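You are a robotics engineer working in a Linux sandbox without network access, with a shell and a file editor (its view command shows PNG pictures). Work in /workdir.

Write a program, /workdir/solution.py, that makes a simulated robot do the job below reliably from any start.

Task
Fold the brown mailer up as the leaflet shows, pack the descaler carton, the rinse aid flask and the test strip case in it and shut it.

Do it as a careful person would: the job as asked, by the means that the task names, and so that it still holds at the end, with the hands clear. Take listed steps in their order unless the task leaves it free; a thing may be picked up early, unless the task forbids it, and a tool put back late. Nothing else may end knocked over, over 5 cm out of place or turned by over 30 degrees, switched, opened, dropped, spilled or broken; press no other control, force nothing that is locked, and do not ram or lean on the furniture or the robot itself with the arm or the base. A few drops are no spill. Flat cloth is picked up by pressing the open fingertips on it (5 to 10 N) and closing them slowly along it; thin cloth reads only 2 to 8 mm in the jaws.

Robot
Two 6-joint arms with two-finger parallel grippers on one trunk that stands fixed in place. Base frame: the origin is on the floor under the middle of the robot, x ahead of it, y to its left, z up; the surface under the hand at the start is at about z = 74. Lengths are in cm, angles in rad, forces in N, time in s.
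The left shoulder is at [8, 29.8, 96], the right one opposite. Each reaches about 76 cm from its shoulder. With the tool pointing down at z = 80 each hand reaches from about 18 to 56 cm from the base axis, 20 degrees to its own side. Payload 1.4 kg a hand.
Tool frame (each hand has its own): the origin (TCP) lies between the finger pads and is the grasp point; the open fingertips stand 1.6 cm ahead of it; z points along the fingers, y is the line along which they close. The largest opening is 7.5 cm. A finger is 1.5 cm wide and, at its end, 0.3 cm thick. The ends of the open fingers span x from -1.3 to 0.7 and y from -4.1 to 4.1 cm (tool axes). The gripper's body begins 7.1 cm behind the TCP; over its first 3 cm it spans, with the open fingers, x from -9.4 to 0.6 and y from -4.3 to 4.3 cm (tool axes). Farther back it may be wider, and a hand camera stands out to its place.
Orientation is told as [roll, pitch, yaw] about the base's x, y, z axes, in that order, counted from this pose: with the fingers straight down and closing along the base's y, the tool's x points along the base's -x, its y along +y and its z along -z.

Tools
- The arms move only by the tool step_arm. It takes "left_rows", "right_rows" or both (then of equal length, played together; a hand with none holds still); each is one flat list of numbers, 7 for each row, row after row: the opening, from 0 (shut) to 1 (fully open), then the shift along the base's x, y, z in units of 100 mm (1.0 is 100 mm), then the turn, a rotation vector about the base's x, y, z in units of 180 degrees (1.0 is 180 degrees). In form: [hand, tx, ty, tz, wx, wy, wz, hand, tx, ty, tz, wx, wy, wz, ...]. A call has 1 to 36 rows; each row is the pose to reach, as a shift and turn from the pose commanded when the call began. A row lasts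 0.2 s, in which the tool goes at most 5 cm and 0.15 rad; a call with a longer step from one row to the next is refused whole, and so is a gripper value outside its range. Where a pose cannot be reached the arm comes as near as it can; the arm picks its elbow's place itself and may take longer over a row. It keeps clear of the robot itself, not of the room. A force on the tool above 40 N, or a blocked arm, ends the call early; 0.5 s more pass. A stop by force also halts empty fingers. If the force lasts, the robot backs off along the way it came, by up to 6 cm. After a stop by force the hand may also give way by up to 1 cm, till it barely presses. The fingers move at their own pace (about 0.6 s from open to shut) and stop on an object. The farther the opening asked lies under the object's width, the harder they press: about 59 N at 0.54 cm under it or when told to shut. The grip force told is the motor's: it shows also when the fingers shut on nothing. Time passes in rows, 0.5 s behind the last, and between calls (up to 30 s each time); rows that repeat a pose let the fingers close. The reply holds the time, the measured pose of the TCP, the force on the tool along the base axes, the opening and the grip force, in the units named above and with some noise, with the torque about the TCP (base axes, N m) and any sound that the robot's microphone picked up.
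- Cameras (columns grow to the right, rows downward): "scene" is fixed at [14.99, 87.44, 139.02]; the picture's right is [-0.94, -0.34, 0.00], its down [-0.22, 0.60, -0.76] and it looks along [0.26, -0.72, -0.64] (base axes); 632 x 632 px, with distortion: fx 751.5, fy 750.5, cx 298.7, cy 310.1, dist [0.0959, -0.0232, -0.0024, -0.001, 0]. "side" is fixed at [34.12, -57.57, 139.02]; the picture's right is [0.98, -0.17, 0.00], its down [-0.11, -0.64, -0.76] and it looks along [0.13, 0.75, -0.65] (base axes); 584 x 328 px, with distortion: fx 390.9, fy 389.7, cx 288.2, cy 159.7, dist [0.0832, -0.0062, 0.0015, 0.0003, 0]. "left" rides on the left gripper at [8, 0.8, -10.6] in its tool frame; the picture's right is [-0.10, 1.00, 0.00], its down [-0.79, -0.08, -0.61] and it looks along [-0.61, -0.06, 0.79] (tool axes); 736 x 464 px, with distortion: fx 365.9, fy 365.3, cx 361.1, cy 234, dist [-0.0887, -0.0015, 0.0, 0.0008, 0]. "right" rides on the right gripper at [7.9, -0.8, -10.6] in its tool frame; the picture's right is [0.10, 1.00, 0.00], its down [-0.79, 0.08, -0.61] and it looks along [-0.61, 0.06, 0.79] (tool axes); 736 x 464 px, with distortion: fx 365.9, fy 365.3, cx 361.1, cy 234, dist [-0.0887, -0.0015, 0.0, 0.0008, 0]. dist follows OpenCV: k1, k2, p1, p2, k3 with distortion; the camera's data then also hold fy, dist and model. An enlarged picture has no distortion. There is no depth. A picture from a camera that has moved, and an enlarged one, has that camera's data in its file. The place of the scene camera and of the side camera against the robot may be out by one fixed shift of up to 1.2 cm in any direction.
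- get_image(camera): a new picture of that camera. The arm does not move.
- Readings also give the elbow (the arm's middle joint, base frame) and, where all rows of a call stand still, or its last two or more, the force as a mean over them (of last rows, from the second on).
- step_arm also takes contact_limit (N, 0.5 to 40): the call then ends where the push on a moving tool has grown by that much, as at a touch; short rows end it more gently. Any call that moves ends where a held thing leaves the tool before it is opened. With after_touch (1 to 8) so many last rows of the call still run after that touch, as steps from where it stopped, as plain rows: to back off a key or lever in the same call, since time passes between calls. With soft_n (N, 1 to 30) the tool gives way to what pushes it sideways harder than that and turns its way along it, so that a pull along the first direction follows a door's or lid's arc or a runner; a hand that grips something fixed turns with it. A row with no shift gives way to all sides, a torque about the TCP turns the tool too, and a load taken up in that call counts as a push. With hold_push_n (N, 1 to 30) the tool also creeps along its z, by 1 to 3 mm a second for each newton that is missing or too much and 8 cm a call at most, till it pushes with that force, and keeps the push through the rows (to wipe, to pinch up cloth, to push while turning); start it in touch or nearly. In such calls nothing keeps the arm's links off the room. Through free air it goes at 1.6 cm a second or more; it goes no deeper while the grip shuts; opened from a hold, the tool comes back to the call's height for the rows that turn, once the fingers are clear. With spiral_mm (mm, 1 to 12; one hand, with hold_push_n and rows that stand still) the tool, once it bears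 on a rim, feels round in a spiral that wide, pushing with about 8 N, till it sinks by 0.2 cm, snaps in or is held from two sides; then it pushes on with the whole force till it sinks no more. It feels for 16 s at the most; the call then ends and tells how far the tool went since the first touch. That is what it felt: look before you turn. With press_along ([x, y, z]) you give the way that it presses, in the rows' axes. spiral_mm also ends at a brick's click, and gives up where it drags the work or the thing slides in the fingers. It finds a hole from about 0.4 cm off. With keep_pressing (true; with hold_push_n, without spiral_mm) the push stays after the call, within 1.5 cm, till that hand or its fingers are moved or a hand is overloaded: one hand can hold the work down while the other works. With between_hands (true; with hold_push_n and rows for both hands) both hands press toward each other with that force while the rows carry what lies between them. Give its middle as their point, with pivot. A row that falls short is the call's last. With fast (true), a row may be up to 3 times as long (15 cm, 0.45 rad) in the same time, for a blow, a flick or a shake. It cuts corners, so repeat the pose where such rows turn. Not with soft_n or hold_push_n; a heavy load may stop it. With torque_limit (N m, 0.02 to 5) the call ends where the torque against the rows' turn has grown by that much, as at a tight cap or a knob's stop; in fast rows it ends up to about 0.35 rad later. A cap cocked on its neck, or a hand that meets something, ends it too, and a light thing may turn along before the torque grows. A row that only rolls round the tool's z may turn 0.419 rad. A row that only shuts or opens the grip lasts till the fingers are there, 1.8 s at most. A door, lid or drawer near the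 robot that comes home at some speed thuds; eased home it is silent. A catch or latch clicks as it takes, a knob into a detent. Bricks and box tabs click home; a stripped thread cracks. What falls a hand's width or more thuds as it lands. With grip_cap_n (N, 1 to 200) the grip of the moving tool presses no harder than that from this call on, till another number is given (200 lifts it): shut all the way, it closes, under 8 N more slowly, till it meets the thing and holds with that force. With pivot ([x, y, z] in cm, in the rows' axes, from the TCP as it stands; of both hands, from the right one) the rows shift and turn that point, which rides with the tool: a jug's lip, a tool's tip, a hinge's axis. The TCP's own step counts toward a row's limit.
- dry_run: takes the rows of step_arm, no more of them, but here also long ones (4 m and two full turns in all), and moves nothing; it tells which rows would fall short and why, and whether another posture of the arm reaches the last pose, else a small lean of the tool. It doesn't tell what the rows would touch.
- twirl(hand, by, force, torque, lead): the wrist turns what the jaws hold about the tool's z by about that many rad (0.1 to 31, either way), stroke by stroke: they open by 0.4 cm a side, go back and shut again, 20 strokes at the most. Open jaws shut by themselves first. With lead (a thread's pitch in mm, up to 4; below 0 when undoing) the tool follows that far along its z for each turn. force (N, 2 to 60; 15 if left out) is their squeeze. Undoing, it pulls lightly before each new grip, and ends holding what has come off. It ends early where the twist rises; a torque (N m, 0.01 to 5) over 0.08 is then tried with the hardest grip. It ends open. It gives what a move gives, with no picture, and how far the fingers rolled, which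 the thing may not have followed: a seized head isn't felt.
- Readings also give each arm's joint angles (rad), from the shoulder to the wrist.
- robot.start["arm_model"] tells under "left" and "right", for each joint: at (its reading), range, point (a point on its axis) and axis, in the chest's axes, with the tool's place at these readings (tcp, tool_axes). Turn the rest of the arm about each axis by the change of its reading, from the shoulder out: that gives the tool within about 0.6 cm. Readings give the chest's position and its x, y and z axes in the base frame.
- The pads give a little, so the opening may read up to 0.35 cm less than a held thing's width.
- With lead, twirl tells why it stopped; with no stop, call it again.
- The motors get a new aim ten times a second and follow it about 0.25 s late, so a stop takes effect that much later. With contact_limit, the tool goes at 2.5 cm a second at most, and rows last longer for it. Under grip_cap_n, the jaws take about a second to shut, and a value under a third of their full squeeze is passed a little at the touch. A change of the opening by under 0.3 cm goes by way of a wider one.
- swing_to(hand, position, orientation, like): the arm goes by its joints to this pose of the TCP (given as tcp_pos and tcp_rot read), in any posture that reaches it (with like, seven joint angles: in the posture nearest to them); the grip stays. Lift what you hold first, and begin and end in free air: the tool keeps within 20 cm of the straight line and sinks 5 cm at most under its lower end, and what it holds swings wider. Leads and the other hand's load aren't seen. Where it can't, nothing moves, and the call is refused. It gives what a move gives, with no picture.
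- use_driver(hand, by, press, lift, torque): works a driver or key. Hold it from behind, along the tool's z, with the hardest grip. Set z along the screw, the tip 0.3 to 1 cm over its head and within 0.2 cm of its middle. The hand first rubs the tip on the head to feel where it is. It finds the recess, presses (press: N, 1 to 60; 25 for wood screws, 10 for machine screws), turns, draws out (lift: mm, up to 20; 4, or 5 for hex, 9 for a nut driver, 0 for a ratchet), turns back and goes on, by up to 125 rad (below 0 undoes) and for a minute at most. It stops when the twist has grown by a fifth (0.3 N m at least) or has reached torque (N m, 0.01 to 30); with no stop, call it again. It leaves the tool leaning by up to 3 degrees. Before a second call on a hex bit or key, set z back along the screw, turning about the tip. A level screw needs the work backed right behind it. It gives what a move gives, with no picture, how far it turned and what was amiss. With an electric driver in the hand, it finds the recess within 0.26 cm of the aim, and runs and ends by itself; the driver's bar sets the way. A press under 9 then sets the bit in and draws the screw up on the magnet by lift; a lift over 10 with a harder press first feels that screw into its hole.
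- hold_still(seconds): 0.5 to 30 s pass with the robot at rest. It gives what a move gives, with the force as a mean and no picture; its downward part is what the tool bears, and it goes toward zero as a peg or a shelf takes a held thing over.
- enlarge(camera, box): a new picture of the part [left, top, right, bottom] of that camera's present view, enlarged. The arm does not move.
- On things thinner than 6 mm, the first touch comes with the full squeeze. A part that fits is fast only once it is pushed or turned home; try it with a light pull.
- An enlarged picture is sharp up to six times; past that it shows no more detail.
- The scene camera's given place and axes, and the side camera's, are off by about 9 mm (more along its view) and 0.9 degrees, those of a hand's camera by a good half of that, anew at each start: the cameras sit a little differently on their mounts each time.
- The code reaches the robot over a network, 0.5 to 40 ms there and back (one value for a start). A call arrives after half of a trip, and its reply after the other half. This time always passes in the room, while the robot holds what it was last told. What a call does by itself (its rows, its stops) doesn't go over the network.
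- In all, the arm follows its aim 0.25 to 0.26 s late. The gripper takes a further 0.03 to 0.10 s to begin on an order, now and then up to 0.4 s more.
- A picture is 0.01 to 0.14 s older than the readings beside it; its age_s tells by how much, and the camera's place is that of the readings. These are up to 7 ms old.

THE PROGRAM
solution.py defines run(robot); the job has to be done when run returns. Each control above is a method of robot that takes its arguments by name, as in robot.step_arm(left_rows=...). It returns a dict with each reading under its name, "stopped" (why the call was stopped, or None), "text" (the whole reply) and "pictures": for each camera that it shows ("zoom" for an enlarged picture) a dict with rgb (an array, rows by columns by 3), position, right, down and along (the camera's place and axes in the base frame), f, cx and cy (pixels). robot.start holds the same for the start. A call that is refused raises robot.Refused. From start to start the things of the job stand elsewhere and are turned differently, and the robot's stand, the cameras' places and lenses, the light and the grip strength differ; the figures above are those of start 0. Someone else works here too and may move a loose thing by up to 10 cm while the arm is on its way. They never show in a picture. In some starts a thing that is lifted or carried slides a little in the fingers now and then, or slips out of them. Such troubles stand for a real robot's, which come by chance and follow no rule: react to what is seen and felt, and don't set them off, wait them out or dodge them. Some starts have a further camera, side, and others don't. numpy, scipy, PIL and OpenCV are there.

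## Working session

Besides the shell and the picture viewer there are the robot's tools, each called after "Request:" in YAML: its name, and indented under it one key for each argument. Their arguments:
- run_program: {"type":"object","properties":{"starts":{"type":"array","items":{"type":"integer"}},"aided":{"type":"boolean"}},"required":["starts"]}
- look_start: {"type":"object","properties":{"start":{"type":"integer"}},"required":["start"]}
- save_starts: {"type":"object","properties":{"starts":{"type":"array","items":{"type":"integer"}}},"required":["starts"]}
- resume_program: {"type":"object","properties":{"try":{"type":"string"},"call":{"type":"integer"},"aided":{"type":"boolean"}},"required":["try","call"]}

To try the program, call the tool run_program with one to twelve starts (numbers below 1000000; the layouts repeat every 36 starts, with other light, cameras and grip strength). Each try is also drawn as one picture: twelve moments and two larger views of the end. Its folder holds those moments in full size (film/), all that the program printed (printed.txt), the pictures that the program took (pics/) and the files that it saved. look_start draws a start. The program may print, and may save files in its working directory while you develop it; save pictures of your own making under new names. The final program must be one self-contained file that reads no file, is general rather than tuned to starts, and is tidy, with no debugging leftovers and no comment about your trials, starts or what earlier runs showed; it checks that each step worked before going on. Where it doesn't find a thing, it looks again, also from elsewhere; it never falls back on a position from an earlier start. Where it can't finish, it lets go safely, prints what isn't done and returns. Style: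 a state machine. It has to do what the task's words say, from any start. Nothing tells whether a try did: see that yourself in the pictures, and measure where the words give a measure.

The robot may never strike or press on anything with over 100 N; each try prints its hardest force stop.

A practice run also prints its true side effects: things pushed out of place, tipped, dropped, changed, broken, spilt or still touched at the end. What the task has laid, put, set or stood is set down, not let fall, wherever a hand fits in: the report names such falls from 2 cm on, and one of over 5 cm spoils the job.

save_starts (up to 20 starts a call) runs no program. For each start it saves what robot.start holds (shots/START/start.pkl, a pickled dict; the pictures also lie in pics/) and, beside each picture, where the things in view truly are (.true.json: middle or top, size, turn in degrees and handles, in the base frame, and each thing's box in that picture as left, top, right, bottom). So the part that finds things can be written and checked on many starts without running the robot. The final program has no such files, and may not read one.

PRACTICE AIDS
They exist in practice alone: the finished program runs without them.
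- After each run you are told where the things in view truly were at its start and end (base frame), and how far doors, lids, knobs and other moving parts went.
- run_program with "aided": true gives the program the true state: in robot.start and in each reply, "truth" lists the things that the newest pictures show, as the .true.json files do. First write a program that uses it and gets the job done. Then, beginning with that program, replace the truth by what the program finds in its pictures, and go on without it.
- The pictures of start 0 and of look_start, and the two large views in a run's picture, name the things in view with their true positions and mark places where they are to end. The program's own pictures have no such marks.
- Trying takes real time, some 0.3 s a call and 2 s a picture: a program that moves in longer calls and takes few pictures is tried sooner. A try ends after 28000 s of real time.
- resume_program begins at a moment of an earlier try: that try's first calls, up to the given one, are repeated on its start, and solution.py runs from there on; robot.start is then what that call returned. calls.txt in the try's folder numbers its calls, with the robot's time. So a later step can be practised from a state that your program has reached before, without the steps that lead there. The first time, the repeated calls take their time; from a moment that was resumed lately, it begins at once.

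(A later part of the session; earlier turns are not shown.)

```bash
cd /workdir; for f in e26 e27 e28 e32 e33 e34; do echo "#### $f"; cat dev/$f.py; done; cat dev/mk.py dev/tap.py
```

```text
#### e26
def fork(k,x,z,t,width,f=(0,0,0),g=None):
    """outer fingertip at (x,z), tool tilted outward by t"""
    o=k*X; p,R,gg,_=W(A(k*x,-0.4,z),-way(o,90-t),Y,width/7.5,jaw=o,lean=22); f=A(k*f[0],0,f[2])
    return p,R,gg if g is None else g,A(*f,*np.cross((A(k*9.4,-0.4,7)-p)/100,f))
def lead(k,x,z,t,width,f=(0,0,0)): return fork(k,x+width*cs(t),z-width*sn(t),t,width,f)
def side3(s,k):
    h=HAND[k]; m=roll(k); s.over(h,m['over'][0],88); s.move(h,m['over'],hold=1,free=True); s.G.settle(h); s.move(h,m['meet'],step=0.5,hold=1); s.mark('met',h)
    s.move(h,m['lift'],step=1); fine(s,'lift',h)
    s.move(h,[lead(k,18,6.5,45,3),lead(k,17,6.5,45,3)]); fine(s,'open',h)
    for x,z,f in ((15,7.0,(-2,0,0)),(12,8.5,(-2.5,0,0)),(9.3,8.6,(-3,0,-1)),(8.5,8.3,(-5,0,-4)),(7.9,7.9,(-4,0,-6))): s.move(h,[lead(k,x,z,45,3,f)],step=1); fine(s,'push',h)
    checkpoint(s,'home%d'%k)
    for z,f in ((5,8),(4.2,10),(3.5,14),(3.3,20),(3.2,27)): s.move(h,[fork(k,10,z,45,3,(-2,0,-f))],step=1); fine(s,'down %d'%f,h)
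    s.wait(6); fine(s,'held',h); checkpoint(s,'pressed%d'%k)
    s.move(h,[fork(k,10,3.9,42,3.6,(-1,0,-3))],hold=1); fine(s,'eased',h)
    s.move(h,[fork(k,10,3.6,20,3.6,(-1,0,-2)),fork(k,10,3.0,0,3.2)]); fine(s,'upright',h); checkpoint(s,'upright%d'%k)
    s.move(h,[fork(k,10,2.6,0,2.0,(0,0,-2))]); fine(s,'2.0',h)
    s.move(h,[fork(k,10,2.4,0,1.0,(0,0,-6),0)],hold=2); fine(s,'shut',h)
    s.move(h,[fork(k,10,2.4,0,1.0,g=wd/7.5) for wd in (0.45,0.6,0.7,0.8,0.87,0.94,1.0,1.07,1.15,1.3,1.6)]); fine(s,'ramp',h)
    s.move(h,[fork(k,10.7,2.4,0,2.6),fork(k,10.7,9.5,0,2.6)]); fine(s,'left',h); checkpoint(s,'caught%d'%k)
def work(s):
    k=-1; h='left'
    side3(s,k); s.park(h); s.let_go('right'); s.park('right'); s.look('all'); s.mark('side'); checkpoint(s,'side2')
def run(robot): work(begin(robot))
#### e27
def grip_wall(s,k,N=12):
    h=HAND[k]; w=lambda z,g,f=0:W(A(k*9.48,0,z),-Z,Y,g,-f*Z,lean=22)
    s.over(h,w(10,0.4),88); s.move(h,[w(10,0.4),w(4,0.4)],hold=1,free=True); s.G.settle(h); s.move(h,[w(4,0)],hold=3); s.move(h,[w(4,0,N)],hold=1); s.mark('wall held',h)
    s.held[h]=dict(leave=[w(4,0),w(4,0.4),w(4,0.4),w(11,0.4)])
def finish(s,k):
    h=HAND[k]
    s.move(h,[fork(k,10,3.6,24,3.2,(-1,0,-2))],kw=dict(grip_cap_n=200)); fine(s,'eased',h)
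    s.let_go('right'); grip_wall(s,-k); s.look()
    s.move(h,[fork(k,10.6,2.8,-8,3.2)]); fine(s,'upright',h); checkpoint(s,'upright%d'%k)
    s.move(h,[fork(k,10.6,2.8,-8,1.6,(0,0,-4),0)],hold=2); fine(s,'shut',h)
    s.move(h,[fork(k,10.6,2.6,-8,1.6,(0,0,-7),0)],kw=dict(grip_cap_n=12),hold=2); fine(s,'cap12',h)
    s.move(h,[fork(k,10.7,1.7,-8,1.6,(0,0,-14),0)],step=0.3); fine(s,'slid',h)
    s.move(h,[fork(k,10.7,1.7,-8,1.6,g=wd/7.5) for wd in (0.6,0.8,1.0,1.2,1.4,1.6,1.8,2.0,2.3)],kw=dict(grip_cap_n=200)); fine(s,'ramp',h)
    s.move(h,[fork(k,11,2.4,0,2.8),fork(k,11,9.5,0,2.8)]); fine(s,'left',h); checkpoint(s,'caught%d'%k)
    w=lambda z,f=0:W(A(k*9.3,-0.4,z),-Z,Y,0,-f*Z,lean=22)
    s.move(h,[w(8.8),w(8.2)],hold=2,free=True); s.G.settle(h); s.move(h,[w(7.5,3),w(7.3,17)],step=0.4,hold=2); fine(s,'pressed',h)
    s.move(h,[w(7.3),w(12)],hold=1); fine(s,'left',h)
def work(s):
    k=-1; h='left'
    finish(s,k); s.park(h); s.let_go('right'); s.park('right'); s.look('all'); s.mark('side'); checkpoint(s,'side2')
#### e28
LH=A(0,5.39,7.06)
def lid_point(L,K=0,r=0,u=10.46,out=0.15):
    return LH+u*way(Y,90+L)+r*way(Y,90+L+K)-out*way(Y,180+L+K)
def brief(s,tag,h):
    if not s.sim: s.G.zoom('side',s.F.P(0,1,10),14); s.G.r['truth']=s.G.truth
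    r=s.G.r; s.note(); a=s.ang; m=things(r).get('mailer',{})
    print('%-9s t%.0f'%(tag,r['t']),m.get('centre'),m.get('yaw'),m.get('tilt'),' '.join('%s%.0f'%(n,a.get(k,-999)) for n,k in (('L','lid'),('K','tuck flap'),('FW','front wall'),('lw','left lid wing'),('rw','right lid wing'))),'e',np.round(s.F.R.T@s.G.err(h)[0],1),'F',np.round(s.F.R.T@s.G.force(h)))
    if s.sim: s.robot.snap(tag); s.robot.hits={k:v for k,v in s.robot.hits.items() if not ('_mid' in k[0] and k[1].endswith(('inner_wall','outer_wall','tuck_flap')))}; s.robot.report()
def corner(s,k,lean=35):
    h=HAND[k]; g=W(A(k*9.48,-1.5,4.6),-Z,Y,0,lean=lean)
    s.over(h,raised(g,6,0.4),87); s.move(h,[raised(g,6,0.4),opened(g,0.4)],hold=1,free=True); s.G.settle(h); s.move(h,[g],hold=3); s.move(h,[loaded(g,-4*Z)]); brief(s,'corner',h); s.look()
    up=(g[0]+A(0,-1.5,4.5),g[1],0.25,g[3]); s.held[h]=dict(leave=[g,opened(g,0.25),opened(g,0.25),up,(up[0]+A(k*9,0,2),up[1],0.3,g[3])])
def slant(k,tilt,rho,spin):
    z=Rx(rho)@-way(k*X,90-tilt); return z,Y*cs(spin)+way(k*X,180-tilt)*sn(spin)
def astride(k,L,K,width,F=0,C=0,back=0,tilt=68,M=0):
    """jaws either side of the tuck's side edge"""
    a=L+K; u=np.clip((-20-a)/66,0,1); P=lid_point(L,K,2.6,out=0)+k*(7.7+back)*X
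    R=Rx(a)@Rz(-k*22*u)@aim(*slant(k,75+32*u,0,90)); f=-F*way(Y,L)-C*way(Y,90+L)
    return P,R,width/7.5,A(*f,*(M*X))
def tip_on(k,L,K,r,x,tilt,rho,spin,F=0,ft=0,off=0):
    """fingertip on the outer face of the tuck, or of the lid for r below 0"""
    K=K*(r>0); n=way(Y,L+K); R=aim(*slant(k,tilt,rho,spin)); P=lid_point(L,K,r,out=0.15+off)+k*x*X
    corners=np.array([(a,b,1.6) for a in (-.6,.6) for b in (-.3,.3)])@R.T; p=P-R[:,2]*1.6+n*(1.6*R[:,2]@n-(corners@n).min()); f=-F*n+ft*way(Y,90+L+K)
    return p,R,0,A(*f,*np.cross((P-p)/100,f))
def shut(s,k,L0):
    h=HAND[k]; o=OTHER[h]; first=astride(k,L0,0,4.5,back=4.5)
    s.over(h,raised(first,3),84); s.move(h,[first,astride(k,L0,0,4.5),astride(k,L0,0,2)],hold=1,free=True); brief(s,'astride',h)
    for L,wd in ((-70,1.7),(-45,1.3),(-18,1.0)): s.move(h,[astride(k,L,3,wd,2)],step=1); brief(s,'lift %d'%L,h)
    s.move(h,[astride(k,-18,3,0,1.5)],hold=2); s.move(h,[astride(k,-12,5,0,1,7,M=0.1)]); brief(s,'gripped',h); s.let_go(o); brief(s,'free',h)
    for L,C in ((10,7),(30,6),(53,4)): s.move(h,[astride(k,L,3,0,1,C,M=0.15)],step=1); brief(s,'crank %d'%L,h)
    checkpoint(s,'cranked')
    back=lambda L,F,off=0,ft=0:tip_on(-k,L,0,-6.6,2,42,0,0,F,ft,off)
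    s.move(o,[raised(back(53,0,1.5),2),back(53,0,0.8)],free=True,step=2); s.move(o,[back(53,3),back(60,15,0,-6)],step=0.5); brief(s,'backed',o)
    s.move(h,[astride(k,53,2,0),astride(k,53,2,4),astride(k,53,2,4)]); brief(s,'open',o); s.move(h,[astride(k,53,2,4,back=5)]); brief(s,'off',o); s.move(o,[back(72,15,0,-3),back(88,12)],step=0.5); brief(s,'down',o); s.look(); checkpoint(s,'down')
    front=lambda L,K,rho,F=0,ft=0,off=0,r=4.8:tip_on(k,L,K,r,1.5,35,rho,90,F,ft,off)
    s.move(o,[back(88,11)]); s.move(h,[raised(astride(k,53,2,0,back=5),2),front(88,0,0,off=5),front(88,0,0,off=0.3)],free=True); brief(s,'moved',h)
    for L,K,rho,F,ft,N in ((87,12,0,4,0,12),(85,32,0,6,0,10),(81,52,0,6,0,7),(73,76,8,6,-1,5),(60,95,18,6,-1,4),(49,105,24,6,0,4),(47,114,26,6,0,5),(54,113,26,6,1,8),(62,107,26,4,1,14)):
        s.G.play(step=1,**{h:world(s.F,[front(L,K,rho,F,ft)]),o:world(s.F,[back(L,N)])}); brief(s,'L%d K%d'%(L,K),h)
    checkpoint(s,'entered'); w=front(62,98,26); s.G.play(step=1,**{h:world(s.F,[w]),o:world(s.F,[back(66,18)])}); brief(s,'left',o)
    s.move(o,[back(80,18),back(88,18)],step=0.4); brief(s,'pushed',o)
    top=lambda L,F,off=0:tip_on(k,L,0,-1.5,1.5,25,0,90,F,0,off)
    s.move(h,[raised(w,7),top(66,0,1.5)]); s.move(h,[top(70,4),top(90,8),top(90,15)],step=1); brief(s,'pressed',h); s.move(o,[back(88,0),back(88,0,5)]); s.park(o)
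    s.wait(10); brief(s,'held',h); s.move(h,[top(90,0),top(90,0,6)],step=1); s.park(h); s.look('all'); brief(s,'shut',h); s.wait(20); s.look('all'); brief(s,'later',h)
def work(s):
    if s.sim: s.park('left'); s.park('right')
    else: s.G.zoom('side',s.F.P(0,16,7),8); print(angles(s.G.truth)); s.G.r['truth']=s.G.truth; s.note()
    corner(s,-1); checkpoint(s,'corner'); shut(s,1,s.ang.get('lid',-86))
def run(robot): work(begin(robot))
#### e32
def edge_grip(k,L,K,width,r=4.2,back=0,Mt=0,ML=0):
    a=L+K; u=np.clip((-20-a)/66,0,1); P=lid_point(L,K,r,out=0)+k*(7.9+back)*X
    R=Rx(a)@Rz(-k*22*u)@aim(*slant(k,75+32*u,0,90)); f=(Mt-ML)/0.1046*way(Y,L); m=np.cross((lid_point(L,0,0,out=0)-P)/100,f)*A(1,0,0)+Mt*X
    return P,R,width/7.5,A(*f,*m)
def vee(L,K,lean,width,r=4.2,Mt=0,ML=0,off=0,x=2.5,pinch=0):
    P=lid_point(L,K,r,out=0.3+off)+x*X; N=Mt/(r/100); T=(ML*100-N*(r+10.46*cs(K)))/(10.46*sn(K)); f=-N*way(Y,L+K)+T*way(Y,90+L+K)
    return W(P,-way(Y,90+lean),-X,width/7.5,f*(1-pinch)-5*pinch*Z,-Y)
def reach_lid(L,K,lean,r=4.2):
    P=lid_point(L,K,r); n=way(Y,L); return (0.15-(P-LH)@n)/(way(Y,lean)@n)
def twist(s,k,L0):
    h=HAND[k]; first=edge_grip(k,L0,0,4.5,back=4.5)
    s.over(h,raised(first,3),84); s.move(h,[first,edge_grip(k,L0,0,4.5),edge_grip(k,L0,0,2)],hold=1,free=True); brief(s,'astride',h)
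    s.move(h,[edge_grip(k,L0+3,0,0)],hold=2); brief(s,'gripped',h)
    for L,K,Mt,ML in ((-78,25,.1,.04),(-70,55,.2,.08),(-55,80,.27,.15),(-38,88,.28,.22)):
        s.move(h,[edge_grip(k,L,K,0,Mt=Mt,ML=ML)],step=1); brief(s,'tw %d %d'%(L,K),h); s.G.trim(h,0.5)
    s.wait(5); checkpoint(s,'twisted')
    for L,K,Mt,ML in ((-20,70,.1,.28),(-3,55,0,.28),(-35,52,0,0)):
        s.move(h,[edge_grip(k,L,K,0,Mt=Mt,ML=ML)],step=1); brief(s,'tw %d %d'%(L,K),h)
    s.G.bias[h][:]=0; s.move(h,[edge_grip(k,-35,52,2.5),edge_grip(k,-35,52,2.5),edge_grip(k,-35,52,2.5,back=5)]); p,R=s.G.des[h]; s.G.go(h,p+5*Z); brief(s,'free',h); checkpoint(s,'creased')
def tuck_in(s,k):
    h=HAND[k]; o=OTHER[h]; p,R=s.G.des[h]; s.G.travel(h,A(42,-28,100),aim(A(sn(22),0,-cs(22)),Y)); s.look('all'); L,K=s.ang['lid'],s.ang['tuck flap']
    first=vee(L,K,26,3,off=3); s.over(h,raised(first,4),90); s.move(h,[raised(first,4),first],free=True,hold=1); s.G.settle(h); brief(s,'behind',h)
    for L,K,lean,wd,Mt,ML in ((-38,66,22,4,.06,.03),(-33,80,17,5,.14,.05),(-28,90,12,6,.2,.08),(-10,92,5,7,.2,.18),(10,92,-2,7,.2,.27),(25,92,-6,7,.2,.28),(35,92,-8,7,.22,.28)):
        s.move(h,[vee(L,K,lean,wd,Mt=Mt,ML=ML)],step=1); brief(s,'v %d %d'%(L,K),h); s.G.trim(h,0.6)
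        if L==-28: s.let_go(o); p,R=s.G.des[o]; s.G.go(o,p+A(0,10,3)); brief(s,'alone',h); checkpoint(s,'alone')
    for L,K,lean in ((36,94,-6),(37,102,-2),(38,112,3),(46,113,10),(54,113,17),(62,110,22),(68,107,25)):
        wd=reach_lid(L,K,lean); s.move(h,[vee(L,K,lean,wd-0.2,Mt=.27,ML=.28,pinch=min(1,(K-85)/20))],step=1,hold=1); brief(s,'p %d %d %.1f'%(L,K,wd),h); s.G.trim(h,0.5)
    checkpoint(s,'entered')
def work(s):
    if s.sim: s.park('left'); s.park('right'); corner(s,-1)
    else: s.look('all')
    o='left'; g=s.held[o]['leave'][0]; s.carry(o,g,(36.5,-5),-100); s.move(o,[loaded(g,-6*Z)]); s.look('all'); checkpoint(s,'moved')
    twist(s,1,s.ang.get('lid',-86)); tuck_in(s,1)
#### e33
def stop(k,off=0,F=0,out=0):
    return W(A(k*(2.5+out),6.3+off,3.9+0.55*out),-way(k*X,30),Y,5/7.5,-F*Y)
def hook(L,K,lean,width,r,N=0,T=0,x=-1,off=0):
    f=-N*way(Y,L+K)+T*way(Y,90+L+K); return W(lid_point(L,K,r,out=0.3+off)+x*X,-way(Y,90+lean),-X,width/7.5,f,-Y)
def where(s,h):
    p,R=s.G.pose(h); F=truth_frame(s.G.r) if 'mailer' in things(s.G.r) else s.F; g=s.G.r[h+'_gripper_width']; L,K=s.ang['lid'],s.ang['tuck flap']
    t=min((F.R.T@(p+R@A(0,k*g/2,1.6)-F.c) for k in (1,-1)),key=lambda v:v[1])-lid_point(L,K,0,out=0); print('      r %.1f off %.1f'%(t@way(Y,90+L+K),t@way(Y,L+K)),'left e',np.round(s.F.R.T@s.G.err('left')[0],1),np.round(s.F.R.T@s.G.force('left')))
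def tuck_in(s,k):
    h=HAND[k]; o=OTHER[h]; p,R=s.G.des[h]; s.G.travel(h,A(42,-28,100),aim(A(sn(22),0,-cs(22)),Y)); s.look('all'); L,K=s.ang['lid'],s.ang['tuck flap']
    first=hook(L,K,28,3,5,off=2.5,x=2); s.over(h,raised(first,3),90); s.move(h,[raised(first,3),first],free=True,hold=1); s.G.settle(h); brief(s,'behind',h)
    for L,K,lean,wd,N,T,x in ((-46,62,24,4,0.5,0,2),(-38,70,20,4,1.3,0,2),(-33,80,16,5,2.4,-0.5,2),(-30,90,12,6,3.2,-0.5,2)):
        s.move(h,[hook(L,K,lean,wd,5.1,N,T,x)],step=1); brief(s,'v %d %d'%(L,K),h); where(s,h); s.G.trim(h,0.6)
    s.G.sync(o); p,R=s.G.des[o]; up=s.F.V(0,-1.5,4.5); s.G.play(**{o:[(p,R,0.33),(p,R,0.33),(p+up,R,0.33),(p+up+s.F.V(-k*9,3,2),R,0.5)]},step=1.5); s.held.pop(o); brief(s,'alone',h); s.look(); checkpoint(s,'alone')
    for L,K,lean,N,T in ((-15,92,8,3.5,0),(5,94,3,3.6,0.7)):
        s.move(h,[hook(L,K,lean,7,5,N,T,2)],step=1); brief(s,'v %d %d'%(L,K),h); where(s,h); s.G.trim(h,0.6)
    s.look(); s.move(o,[W(A(-k*19,4,11),-way(-k*X,60),Y,5/7.5,lean=10),stop(-k,2,0,10),stop(-k,2),stop(-k,0.2)],free=True); s.G.settle(o); brief(s,'stop',o); checkpoint(s,'stop')
    sweep(s,k)
def sweep(s,k):
    h=HAND[k]; o=OTHER[h]
    for L,K,lean,N,T,F in ((12,105,3,5,1.5,0),(20,114,3,7,2.5,0),(30,114,5,7,2.5,1),(40,114,9,7,2.5,2.5),(48,114,13,7,2.5,3.5),(55,114,17,7,2.5,4),(62,113,21,7,2.5,4)):
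        s.G.play(step=1,**{h:world(s.F,[hook(L,K,lean,7,5,N,T,2)]),o:world(s.F,[stop(-k,0,F)])}); brief(s,'s %d %d'%(L,K),h); where(s,h); s.G.trim(h,0.4)
    checkpoint(s,'entered')
def work(s):
    if s.sim:
        s.park('left'); s.park('right'); corner(s,-1); o='left'; g=s.held[o]['leave'][0]; s.carry(o,g,(36.5,-5),-100); s.move(o,[loaded(g,-6*Z)]); s.look('all'); twist(s,1,-86)
    tuck_in(s,1)
#### e34
def heel(L,lean,width,F,u=5,x=2,off=0): return W(lid_point(L,0,0,u,0.15+off)+x*X,-way(Y,90+lean),-X,width/7.5,-F*Z,Y)
def work(s):
    h='right'; o='left'; s.look('all'); s.G.bias[h][:]=0
    s.move(h,[heel(73,14,6.5,4)],step=0.7); brief(s,'heel',h); s.move(h,[heel(78,2,7.5,7)],step=0.7); brief(s,'off',h)
    s.move(o,[stop(-1,1.5,0,0),stop(-1,2,0,10)]); brief(s,'clear',h); s.look()
    for L,F in ((84,10),(90,13),(90,20)): s.move(h,[heel(L,0,7.5,F)],step=0.5); brief(s,'down %d'%F,h)
    checkpoint(s,'shut'); s.wait(10); brief(s,'held',h)
    for off in (0,0.5,1,2,4,8): s.move(h,[heel(90,0,7.5,0,off=off)],step=1); brief(s,'up %.1f'%off,h)
    s.park(h); s.park(o); s.look('all'); brief(s,'shut',h); s.wait(20); s.look('all'); brief(s,'later',h)
import sys,glob,base64,pickle
src=''.join(open('/workdir/dev/%s.py'%f).read() for f in sys.argv[1].split()+['tap']); st=''
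if len(sys.argv)>2:
    f,=glob.glob('/workdir/runs/%s*/cp_%s.pkl'%(sys.argv[2],sys.argv[3])); b=open(f,'rb').read(); st=base64.b64encode(b).decode(); d=pickle.loads(b)
    print(f.split('/')[-2],'call',d['n'],'t',d['t'],[l for l in open(f.rsplit('/',1)[0]+'/calls.txt') if l.startswith('%d '%d['n'])])
open('/workdir/solution.py','w').write(src+'STATE=%r\n'%st)
class Tap:
    """dev: counts calls, saves and restores checkpoints"""
    def __init__(s,robot): s._r=robot; s.n=0; s.start=robot.start; s.Refused=robot.Refused
    def __getattr__(s,k):
        f=getattr(s._r,k)
        def call(**kw): s.n+=1; return f(**kw)
        return call
def checkpoint(s,name):
    if not isinstance(s.robot,Tap): return
    G={k:v for k,v in s.G.__dict__.items() if k not in('robot','r','log','truth')}; J={k:v for k,v in s.__dict__.items() if k not in('robot','G','F')}
    pickle.dump(dict(n=s.robot.n,t=s.G.r['t'],G=G,J=J,F=(s.F.c,s.F.yaw),name=name),open('cp_%s.pkl'%name,'wb'))
def begin(robot):
    import base64
    s=Job(Tap(robot))
    if STATE:
        d=pickle.loads(base64.b64decode(STATE)); s.G.__dict__.update(d['G']); s.__dict__.update(d['J']); s.robot.n+=d['n']; s.F=Frame(*d['F'])
        print('resumed',d['name'],d['t'],s.G.r['t'])
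    else: s.G.off={'left':A(-0.49,-0.5,0.67,-0.31,-0.21,-0.12)*D,'right':A(-0.6,-0.52,0.48,-0.13,-0.97,0.41)*D}
    return s
```

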